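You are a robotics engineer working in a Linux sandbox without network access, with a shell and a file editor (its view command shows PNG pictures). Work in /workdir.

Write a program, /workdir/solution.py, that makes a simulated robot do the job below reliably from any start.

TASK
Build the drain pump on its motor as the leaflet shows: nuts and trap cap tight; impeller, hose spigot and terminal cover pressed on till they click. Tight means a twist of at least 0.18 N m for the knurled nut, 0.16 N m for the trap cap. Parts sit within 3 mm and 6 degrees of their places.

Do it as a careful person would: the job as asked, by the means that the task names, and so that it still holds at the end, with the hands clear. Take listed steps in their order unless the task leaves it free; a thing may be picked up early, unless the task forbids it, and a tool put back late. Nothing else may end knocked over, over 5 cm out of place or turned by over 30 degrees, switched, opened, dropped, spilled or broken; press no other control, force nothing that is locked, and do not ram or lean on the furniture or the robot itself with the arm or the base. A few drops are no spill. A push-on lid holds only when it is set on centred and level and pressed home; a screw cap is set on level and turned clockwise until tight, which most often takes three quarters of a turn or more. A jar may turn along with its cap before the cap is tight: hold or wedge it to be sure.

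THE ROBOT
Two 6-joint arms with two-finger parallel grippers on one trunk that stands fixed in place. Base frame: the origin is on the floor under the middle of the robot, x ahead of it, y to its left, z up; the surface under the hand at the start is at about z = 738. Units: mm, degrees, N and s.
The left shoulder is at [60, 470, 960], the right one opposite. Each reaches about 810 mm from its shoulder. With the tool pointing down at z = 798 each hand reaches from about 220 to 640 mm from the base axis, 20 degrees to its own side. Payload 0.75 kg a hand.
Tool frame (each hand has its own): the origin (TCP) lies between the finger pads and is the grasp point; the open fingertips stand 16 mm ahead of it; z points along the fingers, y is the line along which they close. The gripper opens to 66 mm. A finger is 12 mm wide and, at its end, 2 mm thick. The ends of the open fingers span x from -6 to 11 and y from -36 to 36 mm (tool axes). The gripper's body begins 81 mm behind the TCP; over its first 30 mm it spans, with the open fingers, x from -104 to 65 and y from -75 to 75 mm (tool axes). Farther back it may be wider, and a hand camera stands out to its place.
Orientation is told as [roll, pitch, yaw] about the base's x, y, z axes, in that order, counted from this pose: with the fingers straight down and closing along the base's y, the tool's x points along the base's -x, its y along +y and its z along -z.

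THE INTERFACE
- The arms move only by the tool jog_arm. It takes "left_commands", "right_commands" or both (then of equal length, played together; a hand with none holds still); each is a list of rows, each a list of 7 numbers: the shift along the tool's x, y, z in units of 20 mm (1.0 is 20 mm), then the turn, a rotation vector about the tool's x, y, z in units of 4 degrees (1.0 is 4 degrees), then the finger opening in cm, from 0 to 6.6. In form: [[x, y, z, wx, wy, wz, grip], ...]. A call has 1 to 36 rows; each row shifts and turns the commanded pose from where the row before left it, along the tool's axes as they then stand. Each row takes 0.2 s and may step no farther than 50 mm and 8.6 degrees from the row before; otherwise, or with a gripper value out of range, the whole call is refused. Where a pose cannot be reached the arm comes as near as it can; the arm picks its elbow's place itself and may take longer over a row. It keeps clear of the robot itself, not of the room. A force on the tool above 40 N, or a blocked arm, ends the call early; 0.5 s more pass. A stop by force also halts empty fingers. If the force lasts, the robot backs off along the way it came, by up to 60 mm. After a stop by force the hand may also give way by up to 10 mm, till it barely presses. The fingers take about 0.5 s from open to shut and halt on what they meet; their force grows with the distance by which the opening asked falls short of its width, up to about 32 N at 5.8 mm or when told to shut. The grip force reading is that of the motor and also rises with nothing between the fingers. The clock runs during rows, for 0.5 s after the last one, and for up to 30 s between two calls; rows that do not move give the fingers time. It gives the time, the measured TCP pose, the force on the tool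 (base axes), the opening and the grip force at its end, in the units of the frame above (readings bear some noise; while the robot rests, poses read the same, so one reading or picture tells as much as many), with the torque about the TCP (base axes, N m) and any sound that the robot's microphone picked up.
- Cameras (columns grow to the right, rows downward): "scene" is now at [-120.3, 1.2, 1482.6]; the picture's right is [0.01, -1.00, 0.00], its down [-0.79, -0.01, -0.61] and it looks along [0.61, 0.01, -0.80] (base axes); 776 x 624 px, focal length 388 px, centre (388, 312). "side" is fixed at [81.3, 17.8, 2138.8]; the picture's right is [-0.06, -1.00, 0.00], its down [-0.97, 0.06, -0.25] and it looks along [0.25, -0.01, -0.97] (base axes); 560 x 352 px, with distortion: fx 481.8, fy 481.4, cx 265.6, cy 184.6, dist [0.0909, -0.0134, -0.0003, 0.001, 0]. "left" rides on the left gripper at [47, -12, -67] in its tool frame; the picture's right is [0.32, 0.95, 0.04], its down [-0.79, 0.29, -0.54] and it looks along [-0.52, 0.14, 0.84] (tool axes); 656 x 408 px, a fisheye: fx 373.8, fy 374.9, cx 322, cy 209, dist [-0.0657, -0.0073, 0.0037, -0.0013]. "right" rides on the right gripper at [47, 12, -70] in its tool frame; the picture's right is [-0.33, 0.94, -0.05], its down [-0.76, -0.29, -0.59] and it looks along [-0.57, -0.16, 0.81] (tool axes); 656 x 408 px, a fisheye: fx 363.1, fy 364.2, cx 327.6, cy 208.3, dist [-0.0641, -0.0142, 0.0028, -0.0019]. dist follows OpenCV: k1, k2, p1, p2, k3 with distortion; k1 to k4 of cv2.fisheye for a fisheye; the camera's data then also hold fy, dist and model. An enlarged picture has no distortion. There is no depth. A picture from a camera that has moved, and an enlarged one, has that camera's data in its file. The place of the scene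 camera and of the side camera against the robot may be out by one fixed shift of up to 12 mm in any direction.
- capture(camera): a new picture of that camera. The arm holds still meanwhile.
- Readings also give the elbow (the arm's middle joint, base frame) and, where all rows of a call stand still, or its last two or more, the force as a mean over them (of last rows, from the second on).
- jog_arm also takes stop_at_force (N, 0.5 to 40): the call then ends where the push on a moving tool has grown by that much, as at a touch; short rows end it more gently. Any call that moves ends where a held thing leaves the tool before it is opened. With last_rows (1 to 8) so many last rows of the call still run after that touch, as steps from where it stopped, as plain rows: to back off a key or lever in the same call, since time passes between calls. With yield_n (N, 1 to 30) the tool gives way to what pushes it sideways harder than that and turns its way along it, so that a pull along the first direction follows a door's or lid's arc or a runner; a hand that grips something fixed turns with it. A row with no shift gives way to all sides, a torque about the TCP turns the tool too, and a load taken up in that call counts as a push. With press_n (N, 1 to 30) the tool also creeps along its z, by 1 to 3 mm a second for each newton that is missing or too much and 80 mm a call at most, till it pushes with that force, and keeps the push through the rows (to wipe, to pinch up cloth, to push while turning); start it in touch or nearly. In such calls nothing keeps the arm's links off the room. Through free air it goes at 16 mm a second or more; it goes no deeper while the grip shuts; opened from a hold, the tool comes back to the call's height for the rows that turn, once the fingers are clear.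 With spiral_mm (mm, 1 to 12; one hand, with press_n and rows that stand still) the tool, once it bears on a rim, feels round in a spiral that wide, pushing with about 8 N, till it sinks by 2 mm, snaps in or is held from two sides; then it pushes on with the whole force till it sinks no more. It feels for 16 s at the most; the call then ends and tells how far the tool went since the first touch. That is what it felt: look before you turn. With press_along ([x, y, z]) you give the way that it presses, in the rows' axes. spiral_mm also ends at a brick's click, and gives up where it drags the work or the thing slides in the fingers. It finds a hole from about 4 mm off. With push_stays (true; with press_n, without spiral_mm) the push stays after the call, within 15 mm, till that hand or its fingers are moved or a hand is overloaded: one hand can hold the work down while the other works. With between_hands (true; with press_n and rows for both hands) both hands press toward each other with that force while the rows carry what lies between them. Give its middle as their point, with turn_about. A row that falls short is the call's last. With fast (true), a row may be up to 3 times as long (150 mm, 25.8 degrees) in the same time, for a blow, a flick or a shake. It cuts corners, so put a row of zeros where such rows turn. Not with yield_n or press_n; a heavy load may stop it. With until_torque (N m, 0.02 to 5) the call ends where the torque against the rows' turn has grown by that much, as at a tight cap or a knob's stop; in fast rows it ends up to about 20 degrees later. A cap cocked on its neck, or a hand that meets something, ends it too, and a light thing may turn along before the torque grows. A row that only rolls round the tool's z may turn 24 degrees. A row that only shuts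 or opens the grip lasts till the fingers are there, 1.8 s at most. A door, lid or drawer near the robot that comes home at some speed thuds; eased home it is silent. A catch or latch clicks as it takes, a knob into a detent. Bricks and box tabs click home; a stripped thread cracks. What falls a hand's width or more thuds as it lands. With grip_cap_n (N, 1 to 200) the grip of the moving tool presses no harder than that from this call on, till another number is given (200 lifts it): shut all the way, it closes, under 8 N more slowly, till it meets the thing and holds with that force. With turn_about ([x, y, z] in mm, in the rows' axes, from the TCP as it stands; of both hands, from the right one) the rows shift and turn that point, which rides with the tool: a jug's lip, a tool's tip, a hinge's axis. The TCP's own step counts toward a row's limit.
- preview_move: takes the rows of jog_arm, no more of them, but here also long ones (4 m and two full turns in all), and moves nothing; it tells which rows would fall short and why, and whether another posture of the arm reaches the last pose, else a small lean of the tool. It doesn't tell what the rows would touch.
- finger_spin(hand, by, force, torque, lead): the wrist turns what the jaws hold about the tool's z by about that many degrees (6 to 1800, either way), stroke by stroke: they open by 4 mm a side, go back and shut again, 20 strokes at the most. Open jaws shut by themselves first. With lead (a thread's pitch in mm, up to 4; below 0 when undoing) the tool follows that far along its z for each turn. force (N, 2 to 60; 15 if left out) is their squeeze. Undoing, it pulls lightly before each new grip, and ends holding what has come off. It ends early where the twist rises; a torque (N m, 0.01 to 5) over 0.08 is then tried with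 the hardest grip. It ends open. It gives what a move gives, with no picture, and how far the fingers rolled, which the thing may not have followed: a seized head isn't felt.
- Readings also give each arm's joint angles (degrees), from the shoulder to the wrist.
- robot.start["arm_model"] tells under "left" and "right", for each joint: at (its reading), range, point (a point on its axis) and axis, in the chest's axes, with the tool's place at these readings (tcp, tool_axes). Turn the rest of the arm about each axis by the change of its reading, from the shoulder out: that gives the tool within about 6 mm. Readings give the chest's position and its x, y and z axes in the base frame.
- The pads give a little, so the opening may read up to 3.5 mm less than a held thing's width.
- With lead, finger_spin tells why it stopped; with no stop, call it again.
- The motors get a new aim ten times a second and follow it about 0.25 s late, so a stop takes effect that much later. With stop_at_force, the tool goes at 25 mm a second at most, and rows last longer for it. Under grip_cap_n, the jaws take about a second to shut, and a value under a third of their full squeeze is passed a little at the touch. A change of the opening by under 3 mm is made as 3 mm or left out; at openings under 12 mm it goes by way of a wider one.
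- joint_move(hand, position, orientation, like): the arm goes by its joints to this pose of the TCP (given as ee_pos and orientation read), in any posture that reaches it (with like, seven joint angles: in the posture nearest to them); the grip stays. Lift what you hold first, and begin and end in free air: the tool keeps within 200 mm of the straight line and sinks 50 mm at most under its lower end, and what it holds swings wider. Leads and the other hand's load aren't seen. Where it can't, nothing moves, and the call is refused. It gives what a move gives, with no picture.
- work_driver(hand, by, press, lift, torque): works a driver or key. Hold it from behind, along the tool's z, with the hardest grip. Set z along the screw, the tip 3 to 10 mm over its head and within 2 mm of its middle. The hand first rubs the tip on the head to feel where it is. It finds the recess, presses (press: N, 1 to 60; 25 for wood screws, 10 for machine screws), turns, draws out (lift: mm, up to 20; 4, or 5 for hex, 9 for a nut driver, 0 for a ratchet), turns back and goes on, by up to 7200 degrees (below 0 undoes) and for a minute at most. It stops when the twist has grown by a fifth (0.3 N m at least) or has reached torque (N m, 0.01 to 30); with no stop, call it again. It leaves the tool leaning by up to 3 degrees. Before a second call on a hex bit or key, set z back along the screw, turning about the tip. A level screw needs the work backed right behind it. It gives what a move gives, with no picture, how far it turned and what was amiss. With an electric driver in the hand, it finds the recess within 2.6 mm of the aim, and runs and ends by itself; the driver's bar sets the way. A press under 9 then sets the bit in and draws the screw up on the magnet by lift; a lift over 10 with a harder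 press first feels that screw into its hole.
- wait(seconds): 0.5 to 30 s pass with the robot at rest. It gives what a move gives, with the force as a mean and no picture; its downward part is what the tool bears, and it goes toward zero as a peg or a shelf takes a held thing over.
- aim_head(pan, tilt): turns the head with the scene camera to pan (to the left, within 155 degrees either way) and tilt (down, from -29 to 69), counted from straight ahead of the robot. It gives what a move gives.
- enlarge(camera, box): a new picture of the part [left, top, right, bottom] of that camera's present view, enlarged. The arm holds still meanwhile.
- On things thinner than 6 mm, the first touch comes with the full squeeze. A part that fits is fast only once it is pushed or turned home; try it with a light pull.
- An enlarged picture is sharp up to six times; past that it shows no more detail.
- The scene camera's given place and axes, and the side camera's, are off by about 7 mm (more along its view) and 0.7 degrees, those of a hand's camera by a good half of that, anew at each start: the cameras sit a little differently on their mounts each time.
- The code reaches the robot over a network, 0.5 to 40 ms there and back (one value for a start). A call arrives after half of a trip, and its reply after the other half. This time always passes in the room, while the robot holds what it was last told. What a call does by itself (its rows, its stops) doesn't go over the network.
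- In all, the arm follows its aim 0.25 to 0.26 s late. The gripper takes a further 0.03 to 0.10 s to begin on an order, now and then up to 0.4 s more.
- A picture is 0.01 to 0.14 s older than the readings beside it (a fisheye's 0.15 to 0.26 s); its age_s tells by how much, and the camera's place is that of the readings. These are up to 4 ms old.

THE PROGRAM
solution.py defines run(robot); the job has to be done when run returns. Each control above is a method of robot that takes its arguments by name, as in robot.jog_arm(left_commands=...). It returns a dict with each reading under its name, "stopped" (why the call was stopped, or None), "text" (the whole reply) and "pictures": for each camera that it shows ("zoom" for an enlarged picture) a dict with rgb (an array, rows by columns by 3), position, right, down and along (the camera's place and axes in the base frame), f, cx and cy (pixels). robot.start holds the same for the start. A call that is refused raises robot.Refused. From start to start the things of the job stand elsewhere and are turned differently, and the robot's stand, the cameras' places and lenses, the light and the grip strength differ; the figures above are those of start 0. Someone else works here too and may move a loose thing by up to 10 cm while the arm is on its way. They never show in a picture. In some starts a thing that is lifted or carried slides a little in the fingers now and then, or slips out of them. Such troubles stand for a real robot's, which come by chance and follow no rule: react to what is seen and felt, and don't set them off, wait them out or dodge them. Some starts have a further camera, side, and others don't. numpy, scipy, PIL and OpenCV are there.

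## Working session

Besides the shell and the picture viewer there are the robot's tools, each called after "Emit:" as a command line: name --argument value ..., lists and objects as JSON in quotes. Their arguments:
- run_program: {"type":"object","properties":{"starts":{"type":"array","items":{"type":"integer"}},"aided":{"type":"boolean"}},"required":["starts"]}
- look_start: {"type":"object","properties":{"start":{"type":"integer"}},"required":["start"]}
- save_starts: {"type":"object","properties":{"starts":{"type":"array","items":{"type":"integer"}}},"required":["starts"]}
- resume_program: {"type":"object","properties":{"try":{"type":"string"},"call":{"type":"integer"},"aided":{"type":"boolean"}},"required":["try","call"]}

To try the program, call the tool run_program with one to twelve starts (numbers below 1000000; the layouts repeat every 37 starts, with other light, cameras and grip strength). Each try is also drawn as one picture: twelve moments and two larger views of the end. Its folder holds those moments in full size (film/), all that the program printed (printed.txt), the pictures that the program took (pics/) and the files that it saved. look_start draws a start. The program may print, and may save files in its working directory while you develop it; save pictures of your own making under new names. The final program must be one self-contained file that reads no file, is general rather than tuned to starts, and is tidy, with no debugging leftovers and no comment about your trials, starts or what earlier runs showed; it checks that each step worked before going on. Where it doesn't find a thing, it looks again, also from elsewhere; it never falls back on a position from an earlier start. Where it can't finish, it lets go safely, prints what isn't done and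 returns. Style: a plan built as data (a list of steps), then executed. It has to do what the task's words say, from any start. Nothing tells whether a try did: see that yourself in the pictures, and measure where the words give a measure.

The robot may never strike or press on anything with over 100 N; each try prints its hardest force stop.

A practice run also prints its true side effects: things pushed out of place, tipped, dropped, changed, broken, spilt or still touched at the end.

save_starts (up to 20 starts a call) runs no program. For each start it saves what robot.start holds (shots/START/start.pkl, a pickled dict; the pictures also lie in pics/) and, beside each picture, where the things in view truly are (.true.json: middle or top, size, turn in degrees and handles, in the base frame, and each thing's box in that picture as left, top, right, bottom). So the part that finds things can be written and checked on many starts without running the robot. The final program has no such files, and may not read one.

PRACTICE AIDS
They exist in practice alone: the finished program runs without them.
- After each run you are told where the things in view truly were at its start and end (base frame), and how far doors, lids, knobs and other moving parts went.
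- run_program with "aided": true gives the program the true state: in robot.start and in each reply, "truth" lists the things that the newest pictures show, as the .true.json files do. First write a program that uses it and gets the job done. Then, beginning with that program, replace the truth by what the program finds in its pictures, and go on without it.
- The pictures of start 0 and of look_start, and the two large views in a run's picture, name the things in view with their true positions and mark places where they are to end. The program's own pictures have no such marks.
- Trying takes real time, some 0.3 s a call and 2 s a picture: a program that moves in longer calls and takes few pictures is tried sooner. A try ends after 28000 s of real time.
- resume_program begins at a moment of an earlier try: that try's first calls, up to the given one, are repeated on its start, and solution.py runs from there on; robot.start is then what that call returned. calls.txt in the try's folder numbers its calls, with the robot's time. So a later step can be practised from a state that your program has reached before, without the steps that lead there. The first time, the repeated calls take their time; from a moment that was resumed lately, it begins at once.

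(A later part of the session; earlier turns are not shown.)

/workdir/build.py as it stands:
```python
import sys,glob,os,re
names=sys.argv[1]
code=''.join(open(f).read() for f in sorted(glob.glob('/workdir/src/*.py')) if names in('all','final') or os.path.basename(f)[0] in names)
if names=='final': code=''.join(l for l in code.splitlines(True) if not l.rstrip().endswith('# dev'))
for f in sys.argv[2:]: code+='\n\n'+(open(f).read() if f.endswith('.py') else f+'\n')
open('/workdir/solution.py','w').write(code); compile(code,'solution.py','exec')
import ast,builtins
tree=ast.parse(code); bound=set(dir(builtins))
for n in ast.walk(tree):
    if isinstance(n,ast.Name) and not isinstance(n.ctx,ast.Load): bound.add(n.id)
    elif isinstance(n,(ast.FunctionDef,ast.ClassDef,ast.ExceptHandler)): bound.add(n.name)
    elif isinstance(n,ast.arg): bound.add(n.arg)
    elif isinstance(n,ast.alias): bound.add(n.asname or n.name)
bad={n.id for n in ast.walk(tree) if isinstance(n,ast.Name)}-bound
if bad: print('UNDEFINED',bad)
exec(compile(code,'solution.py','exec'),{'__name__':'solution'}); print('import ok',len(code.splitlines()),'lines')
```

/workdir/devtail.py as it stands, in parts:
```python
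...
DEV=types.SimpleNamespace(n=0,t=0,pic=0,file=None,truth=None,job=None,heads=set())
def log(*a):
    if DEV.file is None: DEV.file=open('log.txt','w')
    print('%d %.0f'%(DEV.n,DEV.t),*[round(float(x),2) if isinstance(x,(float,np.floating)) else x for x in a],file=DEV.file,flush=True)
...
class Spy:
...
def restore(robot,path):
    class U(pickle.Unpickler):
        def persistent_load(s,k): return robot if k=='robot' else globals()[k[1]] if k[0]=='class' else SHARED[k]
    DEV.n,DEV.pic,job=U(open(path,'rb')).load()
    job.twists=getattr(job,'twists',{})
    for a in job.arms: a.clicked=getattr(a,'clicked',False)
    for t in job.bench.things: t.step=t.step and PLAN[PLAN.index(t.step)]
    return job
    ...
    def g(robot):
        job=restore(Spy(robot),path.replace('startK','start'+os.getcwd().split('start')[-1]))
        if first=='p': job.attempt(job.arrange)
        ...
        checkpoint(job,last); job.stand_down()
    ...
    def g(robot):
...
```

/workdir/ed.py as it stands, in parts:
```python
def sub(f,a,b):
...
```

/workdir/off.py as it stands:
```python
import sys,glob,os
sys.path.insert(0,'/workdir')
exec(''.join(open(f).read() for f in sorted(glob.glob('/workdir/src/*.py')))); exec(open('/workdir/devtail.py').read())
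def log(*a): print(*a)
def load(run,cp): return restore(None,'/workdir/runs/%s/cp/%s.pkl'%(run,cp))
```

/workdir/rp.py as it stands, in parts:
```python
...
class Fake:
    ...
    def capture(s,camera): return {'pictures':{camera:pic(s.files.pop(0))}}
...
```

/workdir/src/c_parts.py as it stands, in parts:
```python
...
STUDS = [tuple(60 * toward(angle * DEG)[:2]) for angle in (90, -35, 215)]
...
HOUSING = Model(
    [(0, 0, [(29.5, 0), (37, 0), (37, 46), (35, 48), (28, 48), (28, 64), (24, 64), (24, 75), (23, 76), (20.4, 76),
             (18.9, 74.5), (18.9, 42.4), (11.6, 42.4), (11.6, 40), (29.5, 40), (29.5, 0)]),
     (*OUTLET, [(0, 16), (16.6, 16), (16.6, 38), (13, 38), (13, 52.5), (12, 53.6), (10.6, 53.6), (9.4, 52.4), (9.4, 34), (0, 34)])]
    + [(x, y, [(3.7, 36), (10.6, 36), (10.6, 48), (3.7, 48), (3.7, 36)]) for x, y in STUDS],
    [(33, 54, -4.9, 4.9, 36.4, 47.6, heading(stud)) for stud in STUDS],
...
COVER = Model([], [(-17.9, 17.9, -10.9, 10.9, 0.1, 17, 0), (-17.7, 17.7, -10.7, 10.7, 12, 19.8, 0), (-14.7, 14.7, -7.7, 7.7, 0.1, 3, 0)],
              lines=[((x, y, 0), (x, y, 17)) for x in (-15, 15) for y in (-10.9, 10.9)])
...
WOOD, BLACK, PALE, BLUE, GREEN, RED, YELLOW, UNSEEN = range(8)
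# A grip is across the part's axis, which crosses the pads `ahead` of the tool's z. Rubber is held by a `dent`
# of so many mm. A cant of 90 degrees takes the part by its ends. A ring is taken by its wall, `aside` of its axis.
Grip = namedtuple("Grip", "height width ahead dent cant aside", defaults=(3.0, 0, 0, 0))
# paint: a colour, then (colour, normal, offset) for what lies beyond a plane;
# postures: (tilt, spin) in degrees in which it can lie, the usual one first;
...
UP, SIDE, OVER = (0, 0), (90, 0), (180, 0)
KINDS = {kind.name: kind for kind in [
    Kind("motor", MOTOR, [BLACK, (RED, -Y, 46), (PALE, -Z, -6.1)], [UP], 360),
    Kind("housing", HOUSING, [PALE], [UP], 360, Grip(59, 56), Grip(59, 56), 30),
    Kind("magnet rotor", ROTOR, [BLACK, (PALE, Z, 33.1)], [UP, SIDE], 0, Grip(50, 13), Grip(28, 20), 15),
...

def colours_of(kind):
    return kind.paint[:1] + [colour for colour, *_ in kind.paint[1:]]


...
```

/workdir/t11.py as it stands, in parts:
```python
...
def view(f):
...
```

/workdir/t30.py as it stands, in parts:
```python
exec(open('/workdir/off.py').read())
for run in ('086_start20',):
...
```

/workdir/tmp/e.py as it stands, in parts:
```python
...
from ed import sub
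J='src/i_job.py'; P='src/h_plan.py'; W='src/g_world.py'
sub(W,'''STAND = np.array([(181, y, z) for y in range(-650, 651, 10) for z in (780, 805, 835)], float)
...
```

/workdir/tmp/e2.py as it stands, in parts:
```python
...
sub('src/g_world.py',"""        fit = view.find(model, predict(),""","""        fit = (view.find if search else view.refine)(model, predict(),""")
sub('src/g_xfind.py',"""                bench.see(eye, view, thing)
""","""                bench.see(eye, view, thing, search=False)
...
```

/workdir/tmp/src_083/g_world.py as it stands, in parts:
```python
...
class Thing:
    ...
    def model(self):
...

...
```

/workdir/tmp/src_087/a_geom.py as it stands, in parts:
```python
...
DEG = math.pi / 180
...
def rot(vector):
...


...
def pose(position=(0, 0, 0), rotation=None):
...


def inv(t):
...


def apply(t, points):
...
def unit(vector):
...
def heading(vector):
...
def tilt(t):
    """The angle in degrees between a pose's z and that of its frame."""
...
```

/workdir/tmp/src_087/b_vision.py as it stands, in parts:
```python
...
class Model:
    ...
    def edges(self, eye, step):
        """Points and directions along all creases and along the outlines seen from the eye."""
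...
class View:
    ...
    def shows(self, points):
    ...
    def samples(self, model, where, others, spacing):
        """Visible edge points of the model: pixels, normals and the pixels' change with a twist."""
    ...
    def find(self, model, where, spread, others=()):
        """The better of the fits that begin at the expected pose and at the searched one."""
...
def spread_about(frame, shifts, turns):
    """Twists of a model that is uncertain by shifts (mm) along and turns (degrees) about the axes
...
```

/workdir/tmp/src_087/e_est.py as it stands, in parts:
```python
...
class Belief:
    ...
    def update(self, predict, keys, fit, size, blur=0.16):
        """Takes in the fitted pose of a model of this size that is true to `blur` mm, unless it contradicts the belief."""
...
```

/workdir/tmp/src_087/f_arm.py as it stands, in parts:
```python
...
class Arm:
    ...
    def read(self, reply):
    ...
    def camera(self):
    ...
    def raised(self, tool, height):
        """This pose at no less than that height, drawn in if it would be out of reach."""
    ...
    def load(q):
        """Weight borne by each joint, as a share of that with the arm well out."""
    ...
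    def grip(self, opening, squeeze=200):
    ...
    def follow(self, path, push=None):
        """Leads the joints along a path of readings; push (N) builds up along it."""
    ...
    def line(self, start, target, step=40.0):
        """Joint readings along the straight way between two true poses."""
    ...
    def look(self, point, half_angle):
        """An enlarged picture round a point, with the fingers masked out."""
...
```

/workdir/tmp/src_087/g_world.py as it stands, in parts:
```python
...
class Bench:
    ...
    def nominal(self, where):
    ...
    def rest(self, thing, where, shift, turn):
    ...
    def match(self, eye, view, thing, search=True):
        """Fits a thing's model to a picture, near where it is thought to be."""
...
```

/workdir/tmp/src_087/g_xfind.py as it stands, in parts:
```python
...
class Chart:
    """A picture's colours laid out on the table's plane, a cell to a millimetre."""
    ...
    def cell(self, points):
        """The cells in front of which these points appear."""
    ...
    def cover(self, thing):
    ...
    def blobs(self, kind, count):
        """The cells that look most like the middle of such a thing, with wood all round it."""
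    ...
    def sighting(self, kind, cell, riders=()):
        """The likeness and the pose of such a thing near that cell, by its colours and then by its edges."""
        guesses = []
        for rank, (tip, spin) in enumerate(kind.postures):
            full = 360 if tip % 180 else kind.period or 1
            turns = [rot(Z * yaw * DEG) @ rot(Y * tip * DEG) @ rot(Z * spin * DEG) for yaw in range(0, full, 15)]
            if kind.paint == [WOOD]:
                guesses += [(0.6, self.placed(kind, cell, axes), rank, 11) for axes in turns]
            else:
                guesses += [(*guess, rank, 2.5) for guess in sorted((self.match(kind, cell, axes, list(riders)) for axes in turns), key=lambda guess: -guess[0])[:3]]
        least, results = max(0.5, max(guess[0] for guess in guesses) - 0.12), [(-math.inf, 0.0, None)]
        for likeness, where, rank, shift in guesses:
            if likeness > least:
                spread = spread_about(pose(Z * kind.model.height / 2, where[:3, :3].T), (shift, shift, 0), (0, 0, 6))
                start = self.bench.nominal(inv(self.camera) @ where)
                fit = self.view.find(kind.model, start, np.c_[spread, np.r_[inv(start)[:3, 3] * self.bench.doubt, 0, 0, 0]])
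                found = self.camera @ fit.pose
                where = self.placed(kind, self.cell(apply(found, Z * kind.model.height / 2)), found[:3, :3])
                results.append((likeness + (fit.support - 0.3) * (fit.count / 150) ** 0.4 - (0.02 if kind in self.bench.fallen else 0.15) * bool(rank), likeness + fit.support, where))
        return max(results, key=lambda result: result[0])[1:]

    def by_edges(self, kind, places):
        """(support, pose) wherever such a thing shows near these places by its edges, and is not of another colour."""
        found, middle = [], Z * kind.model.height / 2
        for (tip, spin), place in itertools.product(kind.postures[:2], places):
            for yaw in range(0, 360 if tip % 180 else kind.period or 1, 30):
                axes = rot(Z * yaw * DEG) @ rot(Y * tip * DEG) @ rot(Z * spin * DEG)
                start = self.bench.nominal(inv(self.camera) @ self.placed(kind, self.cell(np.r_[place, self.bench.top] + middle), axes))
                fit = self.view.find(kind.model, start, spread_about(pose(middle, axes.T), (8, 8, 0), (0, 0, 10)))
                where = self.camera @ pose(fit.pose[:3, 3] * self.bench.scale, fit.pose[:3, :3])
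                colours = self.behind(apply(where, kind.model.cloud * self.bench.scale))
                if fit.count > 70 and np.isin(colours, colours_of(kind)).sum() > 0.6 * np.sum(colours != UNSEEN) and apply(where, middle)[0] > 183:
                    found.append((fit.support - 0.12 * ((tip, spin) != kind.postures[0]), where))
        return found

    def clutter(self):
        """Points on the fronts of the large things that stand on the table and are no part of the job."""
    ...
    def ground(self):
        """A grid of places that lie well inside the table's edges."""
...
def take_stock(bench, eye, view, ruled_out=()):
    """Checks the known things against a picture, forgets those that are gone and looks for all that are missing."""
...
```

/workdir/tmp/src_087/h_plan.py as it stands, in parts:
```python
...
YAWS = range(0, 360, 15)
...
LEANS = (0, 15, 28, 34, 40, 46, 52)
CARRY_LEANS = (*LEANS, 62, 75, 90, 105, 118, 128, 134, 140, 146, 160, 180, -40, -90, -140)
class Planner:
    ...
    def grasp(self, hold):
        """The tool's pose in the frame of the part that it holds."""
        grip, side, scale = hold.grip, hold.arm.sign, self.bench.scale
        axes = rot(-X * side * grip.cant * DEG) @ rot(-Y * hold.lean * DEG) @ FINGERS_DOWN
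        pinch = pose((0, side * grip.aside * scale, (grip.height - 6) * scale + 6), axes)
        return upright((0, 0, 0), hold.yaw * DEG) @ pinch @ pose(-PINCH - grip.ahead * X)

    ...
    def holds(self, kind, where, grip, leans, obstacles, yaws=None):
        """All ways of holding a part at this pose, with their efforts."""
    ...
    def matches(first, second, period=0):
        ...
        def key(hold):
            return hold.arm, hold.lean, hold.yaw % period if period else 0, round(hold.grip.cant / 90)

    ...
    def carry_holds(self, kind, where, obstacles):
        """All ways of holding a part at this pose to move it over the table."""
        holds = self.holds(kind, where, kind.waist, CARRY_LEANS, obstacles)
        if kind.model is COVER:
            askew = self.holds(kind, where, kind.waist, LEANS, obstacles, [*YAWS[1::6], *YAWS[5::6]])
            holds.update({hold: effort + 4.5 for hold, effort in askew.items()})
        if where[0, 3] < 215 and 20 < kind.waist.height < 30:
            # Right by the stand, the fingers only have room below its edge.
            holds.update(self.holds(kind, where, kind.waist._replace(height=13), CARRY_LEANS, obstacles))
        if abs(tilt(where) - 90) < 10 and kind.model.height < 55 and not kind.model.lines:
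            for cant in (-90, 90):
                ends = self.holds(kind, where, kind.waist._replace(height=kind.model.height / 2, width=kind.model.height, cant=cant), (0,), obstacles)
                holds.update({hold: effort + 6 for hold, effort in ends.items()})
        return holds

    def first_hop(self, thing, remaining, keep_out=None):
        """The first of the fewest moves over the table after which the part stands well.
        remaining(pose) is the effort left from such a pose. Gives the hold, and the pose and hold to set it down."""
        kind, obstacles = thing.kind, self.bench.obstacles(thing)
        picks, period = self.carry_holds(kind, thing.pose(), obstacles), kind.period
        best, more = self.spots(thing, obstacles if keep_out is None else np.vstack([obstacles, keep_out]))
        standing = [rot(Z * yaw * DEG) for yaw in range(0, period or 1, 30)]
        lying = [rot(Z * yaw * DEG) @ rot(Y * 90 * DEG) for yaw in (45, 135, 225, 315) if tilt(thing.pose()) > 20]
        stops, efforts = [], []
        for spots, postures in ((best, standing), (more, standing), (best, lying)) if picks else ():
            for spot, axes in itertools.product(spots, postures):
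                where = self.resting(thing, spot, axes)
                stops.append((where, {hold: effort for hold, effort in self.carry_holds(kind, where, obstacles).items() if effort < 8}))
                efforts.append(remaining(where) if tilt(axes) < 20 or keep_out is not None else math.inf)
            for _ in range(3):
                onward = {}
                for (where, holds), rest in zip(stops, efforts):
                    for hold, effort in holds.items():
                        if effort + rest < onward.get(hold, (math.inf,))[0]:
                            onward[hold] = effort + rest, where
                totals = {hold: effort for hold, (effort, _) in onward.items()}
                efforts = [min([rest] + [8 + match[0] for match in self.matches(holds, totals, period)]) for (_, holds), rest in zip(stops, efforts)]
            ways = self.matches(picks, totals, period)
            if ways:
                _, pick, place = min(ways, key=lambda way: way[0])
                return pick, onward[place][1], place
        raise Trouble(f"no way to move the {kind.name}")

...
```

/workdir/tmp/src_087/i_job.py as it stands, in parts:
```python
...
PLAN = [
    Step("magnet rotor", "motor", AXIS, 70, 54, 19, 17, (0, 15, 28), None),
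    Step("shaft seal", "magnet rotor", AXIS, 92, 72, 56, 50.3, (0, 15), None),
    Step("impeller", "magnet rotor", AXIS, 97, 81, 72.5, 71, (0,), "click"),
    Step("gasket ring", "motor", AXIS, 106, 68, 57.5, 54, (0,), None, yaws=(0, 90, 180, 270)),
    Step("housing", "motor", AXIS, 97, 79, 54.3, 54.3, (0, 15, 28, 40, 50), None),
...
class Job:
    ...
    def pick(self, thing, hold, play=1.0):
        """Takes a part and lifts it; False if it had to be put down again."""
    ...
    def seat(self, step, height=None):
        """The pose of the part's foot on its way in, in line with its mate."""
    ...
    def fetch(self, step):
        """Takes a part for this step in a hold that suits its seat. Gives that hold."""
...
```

```bash
cd /workdir && cat > exp30.py <<'E'
def experiment(robot):
    job=restore(robot,'/workdir/runs/087_start58/cp/4.pkl'); step=PLAN[4]
    hold=job.fetch(step); arm=hold.arm
    target=arm.raised(job.seat(step, step.hover + 6) @ job.planner.grasp(hold), 0)
    way=job.planner.way(arm,target,job.load(arm))
    log('now',arm.q/DEG,arm.pose()[:3,3])
    for q in way: log('q',q/DEG,arm.pose(q)[:3,3])
    for i,q in enumerate(way[:7]):
        try: arm.follow([q])
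        except Trouble as t: log('T',t); break
        p=robot.capture(camera='left'); log(i,arm.width,[t for t in p.get('truth',[]) if 'housing' in t['name']])
    for i in range(6):
        p=robot.capture(camera='scene'); log(i,[t for t in p.get('truth',[]) if 'housing' in t['name']]); time.sleep(0.1)
E
python build.py all devtail.py exp30.py "run=guarded(spied(experiment))"
```

```text
import ok 2299 lines
```

Emit:
resume_program --try "087_start58" --call 328 --aided true

```text
start 58: the program ran to its end; ended at 546 s after 31 calls; force stops 0; side effects: dp housing is still touched; picture: runs/090_start58/film.png
truly, at the start (base frame, mm): pump motor middle [469.0, -118.0, 790.0], turned 178.0 degrees; magnet rotor middle [462.0, 161.0, 764.0], turned -154.0 degrees; shaft seal middle [345.0, -294.0, 738.0]; gasket ring middle [407.0, 392.0, 734.0]; pump housing middle [586.0, 137.0, 770.0], turned -121.0 degrees; check valve middle [517.0, -414.0, 744.0], turned 135.0 degrees; coin strainer middle [528.0, -308.0, 751.0], turned -153.0 degrees; impeller middle [384.0, -458.0, 742.0], turned 135.0 degrees; knurled nut middle [351.0, 204.0, 739.0], turned 18.0 degrees; knurled nut middle [424.0, 262.0, 739.0], turned 161.0 degrees; knurled nut middle [419.0, -258.0, 739.0], turned 160.0 degrees; hose spigot middle [614.0, -107.0, 748.0], turned -127.0 degrees; trap cap middle [439.0, -329.0, 746.0], turned -172.0 degrees; terminal cover middle [303.0, -379.0, 741.0], turned 136.0 degrees; rotor block middle [371.0, 114.0, 741.0], turned -64.0 degrees
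truly, at the end (base frame, mm): pump motor middle [433.0, -153.0, 790.0], turned 167.0 degrees; shaft seal middle [429.0, -166.0, 790.0]; gasket ring middle [432.0, -164.0, 790.0]; pump housing middle [566.0, 69.0, 937.0], turned -135.0 degrees; check valve middle [517.0, -414.0, 744.0], turned 135.0 degrees; coin strainer middle [528.0, -308.0, 751.0], turned -153.0 degrees; impeller middle [431.0, -165.0, 814.0], turned -148.0 degrees; knurled nut middle [351.0, 204.0, 739.0], turned 18.0 degrees; knurled nut middle [424.0, 262.0, 739.0], turned 161.0 degrees; knurled nut middle [476.0, -494.0, 739.0], turned 175.0 degrees; hose spigot middle [614.0, -107.0, 748.0], turned -127.0 degrees; trap cap middle [439.0, -329.0, 746.0], turned -172.0 degrees; terminal cover middle [303.0, -379.0, 741.0], turned 136.0 degrees; rotor block middle [371.0, 114.0, 741.0], turned -64.0 degrees; leaflet middle [793.0, -232.0, 865.0], turned -92.0 degrees
```

```bash
cd /workdir && tr -s ' ' < runs/090_start58/log.txt | cut -c1-200
```

```text
328 0 take housing left 50 150 (59, 56, 3.0, 0, 0, 0)
334 531 see 50 housing ok 0.64 931 [-0.4 0.8 -0.9 0. 0. 0.2] range 0.96 Bench 145
336 535 settle 2 [-0.02 0.27 0.6 ] [ 0.02 -0.18 0.27 0.13 -0.05 -0.01]
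337 537 at [-0.18 -0.22 -0.4 ]
337 537 settle 0 [-0.08 -0.31 0.35] [ 0.02 -0.18 0.27 0.13 -0.05 -0.01]
338 538 width 57.0 57.67 32.8
339 540 now [-45.18 54.35 62.34 52.42 61.75 -98.42] [570.24 151.21 820.13]
339 540 q [-45.17 50.32 62.03 50.65 64.26 -94.45] [570.25 151.2 860.12]
339 540 q [-45.17 46.96 60.41 48.9 67.25 -90.1 ] [570.25 151.2 900.11]
339 540 q [-45.16 44.38 57.38 47.26 70.76 -85.41] [570.25 151.2 940.1 ]
339 540 q [-45.15 42.73 52.69 45.81 74.86 -80.34] [570.25 151.2 980.08]
339 540 q [-45.15 42.73 52.69 45.81 74.86 -80.34] [570.25 151.2 980.08]
339 540 q [-46.96 43.91 50.5 43.1 72.2 -74.84] [563.88 118.76 975.08]
339 540 q [-48.77 45.09 48.31 40.39 69.55 -69.34] [555.56 86.2 971.13]
339 540 q [-50.58 46.28 46.12 37.68 66.89 -63.85] [545.31 53.75 968.27]
339 540 q [-52.39 47.46 43.92 34.97 64.23 -58.35] [533.12 21.59 966.54]
339 540 q [-54.21 48.64 41.73 32.26 61.57 -52.85] [519.05 -10.05 965.95]
339 540 q [-56.02 49.82 39.54 29.55 58.92 -47.35] [503.14 -40.99 966.52]
339 540 q [-57.83 51. 37.35 26.84 56.26 -41.85] [485.47 -71.01 968.23]
339 540 q [-59.64 52.19 35.16 24.14 53.6 -36.35] [466.12 -99.93 971.08]
339 540 q [-61.45 53.37 32.97 21.43 50.94 -30.85] [ 445.21 -127.56 975.04]
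339 540 q [-63.27 54.55 30.78 18.72 48.29 -25.35] [ 422.86 -153.73 980.08]
339 540 q [-63.26 54.82 35. 20.36 44.13 -27.74] [ 423.52 -155.1 955.27]
339 540 q [-63.26 55.85 37.75 22.03 40.68 -30.03] [ 424.18 -156.47 930.46]
339 540 q [-63.26 57.43 39.44 23.76 37.75 -32.28] [ 424.84 -157.84 905.66]
341 541 0 57.0 [{'name': 'pump housing', 'centre': [583.0, 138.0, 826.0], 'size': [134.0, 119.0, 78.0], 'yaw': -121.0, 'tilt': 1, 'foot_top_z': [786.0, 867.0]}]
343 542 1 57.0 [{'name': 'pump housing', 'centre': [585.0, 138.0, 866.0], 'size': [134.0, 119.0, 78.0], 'yaw': -121.0, 'tilt': 1, 'foot_top_z': [826.0, 907.0]}]
345 542 2 57.0 [{'name': 'pump housing', 'centre': [585.0, 139.0, 905.0], 'size': [134.0, 119.0, 78.0], 'yaw': -121.0, 'tilt': 1, 'foot_top_z': [865.0, 945.0]}]
347 543 3 57.0 [{'name': 'pump housing', 'centre': [585.0, 139.0, 947.0], 'size': [134.0, 119.0, 78.0], 'yaw': -121.0, 'tilt': 1, 'foot_top_z': [906.0, 987.0]}]
349 544 4 57.0 [{'name': 'pump housing', 'centre': [585.0, 139.0, 948.0], 'size': [134.0, 119.0, 78.0], 'yaw': -121.0, 'tilt': 1, 'foot_top_z': [908.0, 988.0]}]
351 545 5 57.0 [{'name': 'pump housing', 'centre': [575.0, 105.0, 944.0], 'size': [134.0, 119.0, 78.0], 'yaw': -128.0, 'tilt': 3, 'foot_top_z': [900.0, 987.0]}]
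353 546 6 57.0 [{'name': 'pump housing', 'centre': [566.0, 69.0, 938.0], 'size': [134.0, 119.0, 78.0], 'yaw': -135.0, 'tilt': 5, 'foot_top_z': [892.0, 983.0]}]
354 546 0 [{'name': 'pump housing', 'centre': [566.0, 69.0, 938.0], 'size': [134.0, 119.0, 78.0], 'yaw': -135.0, 'tilt': 5, 'foot_top_z': [892.0, 983.0]}]
355 546 1 [{'name': 'pump housing', 'centre': [566.0, 69.0, 938.0], 'size': [134.0, 119.0, 78.0], 'yaw': -135.0, 'tilt': 5, 'foot_top_z': [892.0, 983.0]}]
356 546 2 [{'name': 'pump housing', 'centre': [566.0, 69.0, 937.0], 'size': [134.0, 119.0, 78.0], 'yaw': -135.0, 'tilt': 5, 'foot_top_z': [891.0, 983.0]}]
357 546 3 [{'name': 'pump housing', 'centre': [566.0, 69.0, 937.0], 'size': [134.0, 119.0, 78.0], 'yaw': -135.0, 'tilt': 5, 'foot_top_z': [891.0, 983.0]}]
358 546 4 [{'name': 'pump housing', 'centre': [566.0, 69.0, 937.0], 'size': [134.0, 119.0, 78.0], 'yaw': -135.0, 'tilt': 5, 'foot_top_z': [891.0, 983.0]}]
359 546 5 [{'name': 'pump housing', 'centre': [566.0, 69.0, 937.0], 'size': [134.0, 119.0, 78.0], 'yaw': -135.0, 'tilt': 5, 'foot_top_z': [891.0, 983.0]}]
```

```bash
cd /workdir && sed -n 1,110p src/b_vision.py; sed -n 10,134p src/g_world.py; grep -n "^AXIS\|^STUDS\|OUTLET," src/c_parts.py | head -3
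```

```text
# ---------------------------------------------------------------- solid models

class Model:
    """Turned solids (x, y, outline as (radius, height) pairs, counter-clockwise) and boxes
    (x0, x1, y0, y1, z0, z1, yaw). Blockers are boxes that only hide, lines are bare edges."""

    def __init__(self, lathes=(), boxes=(), blockers=(), lines=()):
        cones = [(x, y, *a, *b) for x, y, outline in lathes for a, b in zip(outline, outline[1:])]
        cones = np.array(cones, float).reshape(-1, 6)
        flat = np.abs(cones[:, 3] - cones[:, 5]) < 1e-2
        self.discs, self.cones = cones[flat], cones[~flat]
        self.circles = list(dict.fromkeys((x, y, r, z) for x, y, outline in lathes for r, z in outline if r > 0))
        self.boxes = [np.array(box, float) for box in (*boxes, *blockers)]
        self.lines = [(np.array(a, float), np.array(b, float)) for a, b in lines]
        for box in boxes:
            corners = np.array(list(itertools.product(box[0:2], box[2:4], box[4:6]))) @ rot(Z * box[6]).T
            self.lines += [(corners[i], corners[i | bit]) for i in range(8) for bit in (1, 2, 4) if not i & bit]
        cloud = [self.edges(np.array([0, 0, 1e4]), 5.0)[0]]
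        for x, y, r0, z0, r1, z1 in self.cones:
            for share in np.linspace(0, 1, int(abs(z1 - z0) / 9) + 2)[1:-1]:
                ring = np.linspace(0, 2 * math.pi, int(r0) + 3, endpoint=False)
                cloud.append([(r0 + share * (r1 - r0)) * toward(a) + (x, y, z0 + share * (z1 - z0)) for a in ring])
        self.cloud = np.vstack(cloud)
        self.height, self.radius = self.cloud[:, 2].max(), np.hypot(*self.cloud[:, :2].T).max()

    def edges(self, eye, step):
        """Points and directions along all creases and along the outlines seen from the eye."""
        points, tangents = [], []
        for x, y, r, z in self.circles:
            a = np.linspace(0, 2 * math.pi, max(10, int(6.28 * r / step + 0.37)), endpoint=False) + z
            points.append(np.c_[x + r * np.cos(a), y + r * np.sin(a), 0 * a + z])
            tangents.append(np.c_[-np.sin(a), np.cos(a), 0 * a])
        lines = list(self.lines)
        for x, y, r0, z0, r1, z1 in self.cones:
            cosine = (r0 + (r1 - r0) * (eye[2] - z0) / (z1 - z0)) / (math.hypot(eye[0] - x, eye[1] - y) + 1e-9)
            if abs(cosine) < 0.97 and abs(z1 - z0) > 2.5:
                for sign in (-1, 1):
                    out = toward(heading(eye - (x, y, 0)) + sign * math.acos(cosine))
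                    lines.append(((r0 + 0.01) * out + (x, y, z0), (r1 + 0.01) * out + (x, y, z1)))
        for a, b in lines:
            count = int(norm(b - a) / step + 0.37)
            points.append(a + np.outer((np.arange(count) + 0.5) / max(count, 1), b - a))
            tangents.append(np.tile(unit(b - a), (count, 1)))
        return np.vstack(points), np.vstack(tangents)

    def first_hit(self, eye, points):
        """Share of the way from the eye to each point at which the model is first met."""
        d = points - eye
        d[np.abs(d) < 1e-9] = 1e-9
        dx, dy, dz = d[:, :1], d[:, 1:2], d[:, 2:]
        best = np.full(len(d), np.inf)
        if len(self.discs):
            x, y, r0, z0, r1, _ = self.discs.T
            t = (z0 - eye[2]) / dz
            rr = (eye[0] - x + t * dx) ** 2 + (eye[1] - y + t * dy) ** 2
            best = np.where((t > 0) & ((rr - r0 ** 2) * (rr - r1 ** 2) <= 0), t, np.inf).min(1)
        if len(self.cones):
            x, y, r0, z0, r1, z1 = self.cones.T
            k = (r1 - r0) / (z1 - z0)
            ex, ey, er = eye[0] - x, eye[1] - y, r0 + k * (eye[2] - z0)
            a = dx ** 2 + dy ** 2 - (k * dz) ** 2 + 1e-12
            b = ex * dx + ey * dy - er * k * dz
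            gap = b * b - a * (ex ** 2 + ey ** 2 - er ** 2)
            root = np.sqrt(np.abs(gap))
            for t in ((-b - root) / a, (-b + root) / a):
                z = eye[2] + t * dz
                best = np.minimum(best, np.where((gap > 0) & (t > 0) & ((z - z0) * (z - z1) <= 0), t, np.inf).min(1))
        for box in self.boxes:
            r = rot(Z * box[6])
            way = d @ r + 1e-12
            low, high = (box[0:6:2] - eye @ r) / way, (box[1:6:2] - eye @ r) / way
            near, far = np.minimum(low, high).max(1), np.maximum(low, high).min(1)
            best = np.minimum(best, np.where((near < far) & (near > 0), near, np.inf))
        return best

    def hides(self, eye, points):
        return self.first_hit(eye, points) < 1 - 0.25 / np.linalg.norm(points - eye, axis=1)


# ---------------------------------------------------------------- pictures and edge fitting

Fit = namedtuple("Fit", "pose information support count")


class View:
    """An undistorted picture. All poses in here are in the camera's frame."""
    BINS = 8

    def __init__(self, picture):
        self.rgb = picture["rgb"]
        self.f, self.centre = float(picture["f"]), np.array([picture["cx"], picture["cy"]], float) - 0.5
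        u, _, vt = np.linalg.svd(np.c_[picture["right"], picture["down"], picture["along"]])
        self.told = pose(picture["position"], u @ vt)
        self.size = np.array(self.rgb.shape[1::-1])
        self.free = np.ones(self.rgb.shape[:2], np.uint8)
        tone = cv2.GaussianBlur(self.rgb.astype(np.float32), (0, 0), 0.8)
        self.tone = np.sqrt((tone + 6) / (np.percentile(tone[::8, ::8], 90) + 30))
        self._distances = None

    def only_red(self, f):
        """A coarser copy with this focal length, in which all that is not red is plain."""
        size = np.round(self.size * f / self.f).astype(int)
        k, rgb = size[0] / self.size[0], cv2.resize(self.rgb, size, interpolation=cv2.INTER_AREA)
        red = np.clip((np.log(rgb + 8.0) @ (1, -1.3, 0.3) - 0.38) / 0.3, 0, 1)[..., None]
        (cx, cy), (right, down, along, position) = k * (self.centre + 0.5), self.told[:3].T
        copy = View(dict(rgb=red * rgb + (1 - red) * (20, 110, 110), f=k * self.f, cx=cx, cy=cy, right=right, down=down, along=along, position=position))
        copy.free = cv2.resize(self.free, size)
        return copy
class Thing:
    """A part that rides on the table, on a hand or on the motor. `step` is the one that fitted it,
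    `origin` holds the poses of tool and part when it was last taken from the table."""
    step = origin = None

    def __init__(self, kind, bench):
        self.kind, self.bench, self.parent, self.anchor = kind, bench, None, None

    @property
    def keys(self):
        return [self] + self.parent.keys

    @property
    def shapes(self):
        """The models that it may look like: in the fingers, the seal gives more or less."""
        return [self.kind.model] + [squeezed_seal(dent) for dent in (1, 1.7, 2.4) if self.kind.model is SEAL and isinstance(self.parent, Arm)]

    @property
    def loose(self):
        return self.parent is self.bench and self is not self.bench.motor

    def put(self, parent, where, shifts, turns):
        """Notes a new pose, unsure by so many mm and degrees in the parent's axes."""
        self.parent, self.anchor = parent, inv(parent.pose()) @ where
        self.bench.belief.reset(self, 0, np.zeros(6))
        self.loosen(shifts, turns)

    def loosen(self, shifts, turns):
        self.bench.belief.loosen(self, np.r_[np.broadcast_to(shifts, 3), np.broadcast_to(turns, 3) * DEG])

    def pose(self):
        step = self.bench.belief[self]
        return self.parent.pose() @ pose(self.anchor[:3, 3] + step[:3], rot(step[3:]) @ self.anchor[:3, :3])

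    def middle(self):
        return apply(self.pose(), Z * self.kind.model.height * self.bench.scale / 2)

    def cloud(self, where=None):
        return apply(self.pose() if where is None else where, self.kind.model.cloud * self.bench.scale)


class Bench:
    """The table and all that is known to stand on it."""
    keys = ["bench"]

    def __init__(self, belief):
        self.motor = Thing(KINDS["motor"], self)
        self.belief, self.things, self.fallen = belief, [self.motor], []
        self.clutter, self.ground = np.zeros((0, 3)), np.zeros((0, 2))
        belief.reset("bench", [1.0, 738.0], [0.05, 7.0])

    @property
    def scale(self):
        return self.belief["bench"][0]

    @property
    def top(self):
        return self.belief["bench"][1]

    @property
    def doubt(self):
        """How unsure the size of a thing in a picture is, as a share."""
        return self.belief.deviation("bench")[0] + 0.01

    def pose(self):
        return pose(Z * self.top)

    def missing(self, kind):
        return (len(STUDS) if kind.model is NUT else 1) - sum(thing.kind is kind for thing in self.things)

    def nominal(self, where):
        return pose(where[:3, 3] / self.scale, where[:3, :3])

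    def rest(self, thing, where, shift, turn):
        thing.put(self, where, (shift, shift, 0.15), (0.1, 0.1, turn))

    def obstacles(self, *but):
        """Points on everything that a hand has to keep clear of. A block on its edge tips at a touch, so it counts as larger."""
        things = [thing for thing in self.things if thing not in but]
        margin = [thing.cloud()[::2] + 6 * way for thing in things if thing.kind.model is BLOCK and tilt(thing.pose()) > 45 for way in (X, Y, -X, -Y, 2 * Z)]
        return np.vstack([STAND, self.clutter, *margin] + [thing.cloud() for thing in things])

    def sighted(self, eye, thing):
        """A function that gives the thing's pose before this eye, and the keys of all that it depends on."""
        return lambda: self.nominal(inv(eye.camera()) @ thing.pose()), list(dict.fromkeys(eye.keys + thing.keys + self.keys))

    def match(self, eye, view, thing, search=True):
        """Fits a thing's model to a picture, near where it is thought to be."""
        (predict, keys), camera, model = self.sighted(eye, thing), inv(eye.camera()), thing.kind.model
        sight = unit(apply(camera, thing.middle()))
        others = [(other.kind.model, self.nominal(camera @ other.pose())) for other in self.things if other is not thing
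                  and norm(np.cross(sight, apply(camera, other.middle()))) < model.radius + other.kind.model.radius + 35]
        self.shown = others, predict()  # dev
        if model is GASKET: dump(view, thing, predict(), 1.3 * self.belief.spread(predict, keys), others, search)  # dev
        if model is GASKET and view.f > 4 * norm(predict()[:3, 3]):
            # The ring is never quite round, so it is matched at a third of a millimetre to the pixel.
            view = view.only_red(3 * norm(predict()[:3, 3]))
        spread, fits = 1.3 * self.belief.spread(predict, keys), []
        for shape in thing.shapes:
            rough = (view.find if search else view.refine)(shape, predict(), spread, others)
            fits.append(view.refine(shape, rough.pose, spread_about(pose(Z * model.height / 2), 2.0, 1.5), others, widths=(2.0, 1.1)))
        DEV.shape = thing.shapes[np.argmax([fit.support for fit in fits])]  # dev
        if len(fits) > 1: log("  shapes", np.array([fit.support for fit in fits]))  # dev
        return max(fits, key=lambda fit: fit.support)

    def see(self, eye, view, thing, least=0.33, search=True):
        """Learns from a picture of a thing; False if it is not there."""
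        fit, model = self.match(eye, view, thing, search), thing.kind.model
        # The bare terminal block has much the same edges as its cover, but is white.
        bare = model is COVER and thing.parent is self.motor and view.yellow(apply(fit.pose, model.cloud)) < 0.2
        seen = fit.support > least and fit.count > 25 and not bare and self.belief.update(
            *self.sighted(eye, thing), fit, max(model.radius, model.height / 3), 0.8 if model in RUBBER else 0.16)
        show(view, thing, fit, self.shown[0], seen, self.shown[1])  # dev
        if model is COVER: log("  yellow", view.yellow(apply(fit.pose, model.cloud)))  # dev
        return seen

    def see_among(self, eye, view, thing, guesses):
        """Sees a thing near whichever of these poses suits the picture best."""
        def support(where):
            thing.put(thing.parent, where, 3, 6)
            log("  among", tilt(where), self.match(eye, view, thing).support)  # dev
            return self.match(eye, view, thing).support

        thing.put(thing.parent, max(guesses, key=support), 3, 6)
        return self.see(eye, view, thing)
5:STUDS = [tuple(60 * toward(angle * DEG)[:2]) for angle in (90, -35, 215)]
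6:AXIS, OUTLET, TERMINALS = (0, 0), tuple(62 * toward(28 * DEG)[:2]), (0, -72.2)
36:     (*OUTLET, [(0, 16), (16.6, 16), (16.6, 38), (13, 38), (13, 52.5), (12, 53.6), (10.6, 53.6), (9.4, 52.4), (9.4, 34), (0, 34)])]
```

```bash
cd /workdir && cat > t31.py <<'E'
exec(open('/workdir/off.py').read())
from scipy.spatial import ConvexHull
from matplotlib.path import Path
E
cat > t31.py <<'E'
exec(open('/workdir/off.py').read())
from scipy.optimize import minimize
P=HOUSING.edges(np.array([0,0,1e4]),0.7)[0]
from scipy.spatial import ConvexHull
P=P[ConvexHull(P).vertices]
for com in ((7,4,34),(9,5,38),(4,2,30)):
    com=np.array(com,float)
    def up(a): return (rot(Y*a[0]*DEG)@rot(Z*a[1]*DEG))[2]
    h=lambda a: ((com-P)@up(a)).max()
    rs=np.random.RandomState(0); out={}
    for i in range(300):
        u=unit(rs.randn(3))
        for k in range(500):
            p=(com-P)[np.argmax((com-P)@u)]; g=p-(p@u)*u
            u=unit(u-unit(g)*0.02*(1 if k<300 else 0.1))
        tip=math.acos(u[2])/DEG; spin=math.atan2(u[1],-u[0])/DEG%360
        key=(round(tip/4)*4, 0 if tip<2 or tip>178 else round(spin/6)*6)
        out.setdefault(key,[]).append((tip,spin,((com-P)@u).max()))
    print(com)
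    for k,v in sorted(out.items()): print('  ',len(v),np.mean(v,0).round(1))
E
python t31.py; ls runs/087_start58/pics | sed -n 60,75p
```

```text
[ 7.  4. 34.]
   84 [  0.1 217.3  34. ]
   25 [77.5 90.  47.5]
   2 [90.  10.4 59.1]
   43 [ 87.9 207.5  42.6]
   5 [ 90. 294.  59.]
   5 [90.  10.5 59. ]
   4 [ 90.  293.9  59. ]
   3 [103.9   8.1  59.5]
   4 [104.  296.2  59.4]
   20 [117.9 207.5  44.3]
   15 [127.9  90.   47.3]
   1 [139.4  76.5  48.3]
   29 [147.4  14.   44.7]
   27 [147.5 290.1  44.5]
   8 [156.3 329.   44.5]
   25 [179.9 198.1  42. ]
[ 9.  5. 38.]
   42 [  0.1 206.1  38. ]
   12 [47.4 27.5 48.8]
   21 [ 47.3 276.5  48.6]
   15 [77.4 90.  49.3]
   2 [90.  10.4 57.2]
   3 [ 90.  294.   57.2]
   7 [90.  10.4 57.2]
   9 [90. 90. 50.]
   34 [ 90.  207.5  44. ]
   6 [ 90.  294.   57.2]
   24 [117.9 207.5  43.6]
   12 [127.9  90.   45.6]
   22 [147.6  13.7  40.4]
   36 [147.5 290.3  40.3]
   2 [148.3 291.4  40.2]
   22 [156.3 331.2  39.9]
   1 [156.3 333.2  39.9]
   1 [155.  349.8  40. ]
   29 [179.9 206.1  38. ]
[ 4.  2. 30.]
   93 [  0.1 210.2  30. ]
   27 [77.4 90.  44.6]
   5 [90.  10.4 61.6]
   44 [ 87.9 207.5  40.7]
   5 [ 90. 294.  62.]
   2 [90.  10.5 61.6]
   1 [ 90. 294.  62.]
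   2 [103.9   8.2  63.1]
   3 [103.9 296.3  63.4]
   25 [117.9 207.5  44.6]
   20 [127.9  90.   48.2]
   27 [147.3  14.2  49.3]
   19 [147.5 290.1  49.4]
   1 [156.3 331.7  49.6]
   6 [156.3 333.4  49.6]
   20 [179.9 214.   46. ]
100_zoom.png
109_zoom.json
109_zoom.png
112_zoom.json
112_zoom.png
122_zoom.json
122_zoom.png
135_scene.json
135_scene.png
136_zoom.json
136_zoom.png
137_zoom.json
137_zoom.png
138_zoom.json
138_zoom.png
139_zoom.json
```

```bash
cd /workdir && python - <<'E'
from ed import sub
sub('src/c_parts.py','''of so many mm. A cant of 90 degrees takes the part by its ends. A ring is taken by its wall, `aside` of its axis.
Grip = namedtuple("Grip", "height width ahead dent cant aside", defaults=(3.0, 0, 0, 0))''','''of so many mm. A cant of 90 degrees takes the part by its ends. A ring is taken by its wall, `aside` of its axis
# along the line of closing; a lug is taken `out` from the axis, across that line.
Grip = namedtuple("Grip", "height width ahead dent cant aside out", defaults=(3.0, 0, 0, 0, 0))''')
sub('src/c_parts.py','''KINDS = {kind.name''','''ON_LUGS, ON_NECK = [(78, 90), (89, 207.5)], [(118, 207.5), (128, 90), (147.5, 14), (147.5, 290), (156, 331)]
KINDS = {kind.name''')
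sub('src/c_parts.py','[PALE], [UP], 360, Grip(59','[PALE], [UP, OVER, *ON_LUGS, *ON_NECK], 360, Grip(59')
sub('src/c_parts.py','''def colours_of(kind):''','''def lying(yaw, tip, spin):
    """The axes of a part in a posture."""
    return rot(Z * yaw * DEG) @ rot(Y * tip * DEG) @ rot(Z * spin * DEG)


def colours_of(kind):''')
sub('src/g_xfind.py','''        for rank, (tip, spin) in enumerate(kind.postures):
            full = 360 if tip % 180 else kind.period or 1
            turns = [rot(Z * yaw * DEG) @ rot(Y * tip * DEG) @ rot(Z * spin * DEG) for yaw in range(0, full, 15)]''','''        for rank, (tip, spin) in enumerate([UP] if kind.model is HOUSING and kind not in self.bench.fallen else kind.postures):
            turns = [lying(yaw, tip, spin) for yaw in range(0, 360 if tip % 180 else kind.period or 1, 15)]''')
sub('src/g_xfind.py','axes = rot(Z * yaw * DEG) @ rot(Y * tip * DEG) @ rot(Z * spin * DEG)','axes = lying(yaw, tip, spin)')
sub('src/h_plan.py','pinch = pose((0, side * grip.aside','pinch = pose((grip.out * scale, side * grip.aside')
sub('src/h_plan.py','round(hold.grip.cant / 90)','round(hold.grip.cant / 90), hold.grip.out')
sub('src/h_plan.py','''        holds = self.holds(kind, where, kind.waist, CARRY_LEANS, obstacles)
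        if kind.model is COVER:''','''        holds = self.holds(kind, where, kind.waist, (*LEANS, -40) if kind.model is HOUSING else CARRY_LEANS, obstacles)
        if kind.model is HOUSING and tilt(where) > 20:
            # Overturned, the housing covers its collar, but its lugs stand out.
            for way in (1, -1):
                leans, yaws = [-way * lean for lean in CARRY_LEANS if lean > 60], [heading(way * np.array(stud)) / DEG for stud in STUDS]
                holds.update(self.holds(kind, where, Grip(42, 21.2, out=60 * way), leans, obstacles, yaws))
        if kind.model is COVER:''')
sub('src/h_plan.py','''        lying = [rot(Z * yaw * DEG) @ rot(Y * 90 * DEG) for yaw in (45, 135, 225, 315) if tilt(thing.pose()) > 20]
''','''        halfway = itertools.product(YAWS[::3], [OVER, *ON_LUGS]) if kind.model is HOUSING else itertools.product(YAWS[3::6], [SIDE])
        halfway = [lying(yaw, *posture) for yaw, posture in halfway if tilt(thing.pose()) > 20]
''')
sub('src/h_plan.py','(best, lying))','(best, halfway))')
E
grep -n "def heading" -A3 src/a_geom.py; grep -n "lying" src/*.py | cut -c1-120; cat runs/087_start58/pics/136_zoom.json | tr -d ' \n' | cut -c1-400; ls runs/087_start62/pics | grep scene.png; grep -n "pics" rp.py dry.py | head -5
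```

```text
55:def heading(vector):
56-    return math.atan2(vector[1], vector[0])
57-
58-
src/c_parts.py:86:def lying(yaw, tip, spin):
src/g_xfind.py:168:            turns = [lying(yaw, tip, spin) for yaw in range(0, 360 if tip % 180 else kind.period or 1
src/g_xfind.py:189:                axes = lying(yaw, tip, spin)
src/h_plan.py:125:        halfway = [lying(yaw, *posture) for yaw, posture in halfway if tilt(thing.pose()) > 20]
{"position":[-120.7,-0.2,1482.1],"right":[-0.0026,-1.0,0.0],"down":[-0.7986,0.0021,-0.6019],"along":[0.6019,-0.0016,-0.7986],"f":1012.4,"cx":1147.5,"cy":656.5,"age_s":0.116}
000_scene.png
006_scene.png
116_scene.png
287_scene.png
351_scene.png
431_scene.png
512_scene.png
593_scene.png
673_scene.png
753_scene.png
rp.py:10:    def __init__(s,run,n): s.files=[f for f in sorted(glob.glob('/workdir/runs/%s/pics/*.png'%run)) if int(os.path.basename(f).split('_')[0])>=n]
```

```bash
cd /workdir && cat > t32.py <<'E'
exec(open('/workdir/off.py').read())
import json
from PIL import Image
class Fake:
    def __init__(s,run,n): s.files=[f for f in sorted(glob.glob('/workdir/runs/%s/pics/*.png'%run)) if int(os.path.basename(f).split('_')[0])>=n]
    def aim_head(s,**k): pass
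    def wait(s,**k): pass
    def nxt(s,name):
        f=s.files.pop(0); d=json.load(open(f[:-3]+'json')); d['rgb']=np.array(Image.open(f).convert('RGB')); return {'pictures':{name:d}}
    def capture(s,**k): return s.nxt('scene')
    def enlarge(s,**k): return s.nxt('zoom')
def log(*a):
    if a[0]=='found' or 'housing' in map(str,a): print(*a)
os.chdir('/workdir/tmp')
for run in ('087_start62','087_start58'):
    n=[int(os.path.basename(f)[:3]) for f in sorted(glob.glob('/workdir/runs/%s/pics/*scene.png'%run))]
    n=n[-6]
    job=load(run,4); b=job.bench; K=KINDS['housing']
    b.things=[t for t in b.things if t.kind is not K]; b.fallen.append(K)
    job.head.robot=Fake(run,n); t0=time.time()
    ch=take_stock(b,job.head,job.head.look()); print('t',time.time()-t0,DEV.pic)
    b.clutter,b.ground=ch.clutter(),ch.ground()
    def hop(thing,remaining,keep_out=None):
        t0=time.time(); pick,goal,place=job.planner.first_hop(thing,remaining,keep_out)
        print('hop',round(time.time()-t0),pick.arm.side,pick[1:3],pick.grip[:],'->',goal[:3,3],tilt(goal),tilt(thing.pose()@job.planner.grasp(pick)),tilt(goal@job.planner.grasp(place))); b.rest(thing,goal,1,1)
    job.hop=hop; job.pick=lambda t,h: print('pick',h.arm.side,h[1:3]) or True
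    try: job.fetch(PLAN[4])
    except Trouble as e: print(e)
E
python t32.py
```

```text
t 13.47623324394226 48
no housing in sight
  see 50 housing ok 0.6307010054588318 297 [-0.8  0.9 -0.1  0.1 -0.5 -1.1] range -0.11265314481625488 Bench 1120
found housing 1.49515962600708 [791.03 152.14 776.19] 147.5
t 6.282224893569946 50
no way to move the housing
```

```bash
cd /workdir && sed -e '/^for run/,$d' t32.py > t33.py && cat >> t33.py <<'E'
run='087_start62'
job=load(run,4); b=job.bench; K=KINDS['housing']
b.things=[t for t in b.things if t.kind is not K]; b.fallen.append(K)
job.head.robot=Fake(run,351); v=job.head.look()
ch=Chart(b,v,job.head.camera())
for t in b.things: ch.cover(t)
print(ch.cell(np.array([615,179,767.])))
for c in ch.blobs(K,9)+[ch.cell(np.array([615,179,767.]))]:
    s,w=ch.sighting(K,c); print(c,s,None if w is None else (w[:3,3],tilt(w),ch.shows(apply(w,K.model.cloud))))
pal=np.array([(120,170,200),(0,0,0),(230,230,230),(255,0,0),(0,160,0),(0,0,255),(0,255,255),(255,0,255)],np.uint8)
cv2.imwrite('/workdir/tmp/g.png',np.hstack([pal[ch.colours][::-1,::-1][50:500,350:850],np.dstack([ch.table*255]*3)[::-1,::-1][50:500,350:850]]))
E
python t33.py
```

```text
[501 968]
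[ 123 1043] 0.7048625200986862 (array([245.42, 243.05, 792.9 ]), 128.00000000000006, np.float64(0.5287671232876713))
[107 725] 0.8089040666818619 (array([249.44, -45.65, 784.69]), 118.00000000000004, np.float64(0.5883561643835616))
[637 939] 0.0 None
[501 968] 1.0699341595172882 (array([605.65, 178.39, 806.14]), 156.0, np.float64(0.9849315068493151))
```

View /workdir/tmp/g.png

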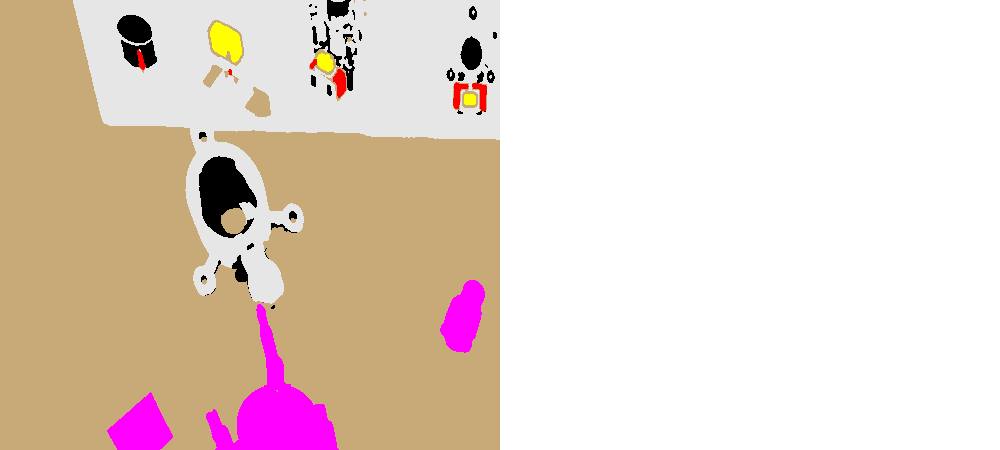

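```bash
cd /workdir && sed -i '/^print(ch.cell/,$d' t33.py && cat >> t33.py <<'E'
c=ch.cell(np.array([615,179,767.])); self=ch; kind=K
R=[]
for tip,spin in K.postures:
    g=sorted(((*ch.match(K,c,lying(y,tip,spin),[]),y) for y in range(0,360,15)),key=lambda g:-g[0])[:2]
    for l,where,y in g:
        spread = spread_about(pose(Z * kind.model.height / 2, where[:3, :3].T), (2.5,2.5, 0), (0, 0, 6))
        start = self.bench.nominal(inv(self.camera) @ where)
        fit = self.view.find(kind.model, start, np.c_[spread, np.r_[inv(start)[:3, 3] * self.bench.doubt, 0, 0, 0]])
        spread = spread_about(pose(Z * kind.model.height / 2, where[:3, :3].T), (2.5,2.5, 1), (4, 4, 6))
        f2 = self.view.find(kind.model, start, spread); w=self.camera@f2.pose
        print(tip,spin,y,round(l,2),round(fit.support,2),round(f2.support,2),round(tilt(w)),round(math.atan2(w[2,1],-w[2,0])/DEG%360)); R.append(f2)
f=max(R,key=lambda f:f.support); im=cv2.resize(v.rgb[:,:,::-1],None,fx=4,fy=4,interpolation=cv2.INTER_CUBIC); im0=im.copy()
P=v.samples(K.model,f.pose,[],4)[0]
for p in P: cv2.circle(im,tuple(((p+.5)*4).astype(int)),1,(0,255,0),-1)
x,y=(P.mean(0)*4).astype(int); cv2.imwrite('/workdir/tmp/g.png',np.hstack([i[y-300:y+300,x-300:x+300] for i in (im0,im)]))
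E
python t33.py
```

```text
0 0 180 0.53 0.27 0.28 3 4
0 0 315 0.48 0.19 0.21 5 345
180 0 60 0.68 0.36 0.52 164 310
180 0 45 0.52 0.35 0.51 164 308
78 90 150 0.42 0.11 0.14 77 83
78 90 330 0.42 0.16 0.15 80 89
89 207.5 210 0.46 0.16 0.17 91 209
89 207.5 75 0.44 0.18 0.19 92 212
118 207.5 240 0.47 0.13 0.17 115 205
118 207.5 105 0.45 0.13 0.15 119 210
128 90 300 0.44 0.14 0.14 125 89
128 90 285 0.44 0.13 0.15 124 91
147.5 14 90 0.54 0.24 0.32 153 348
147.5 14 0 0.51 0.33 0.47 154 23
147.5 290 345 0.6 0.36 0.73 154 315
147.5 290 330 0.53 0.3 0.74 154 315
156 331 30 0.68 0.39 0.73 154 315
156 331 45 0.53 0.38 0.74 154 315
```

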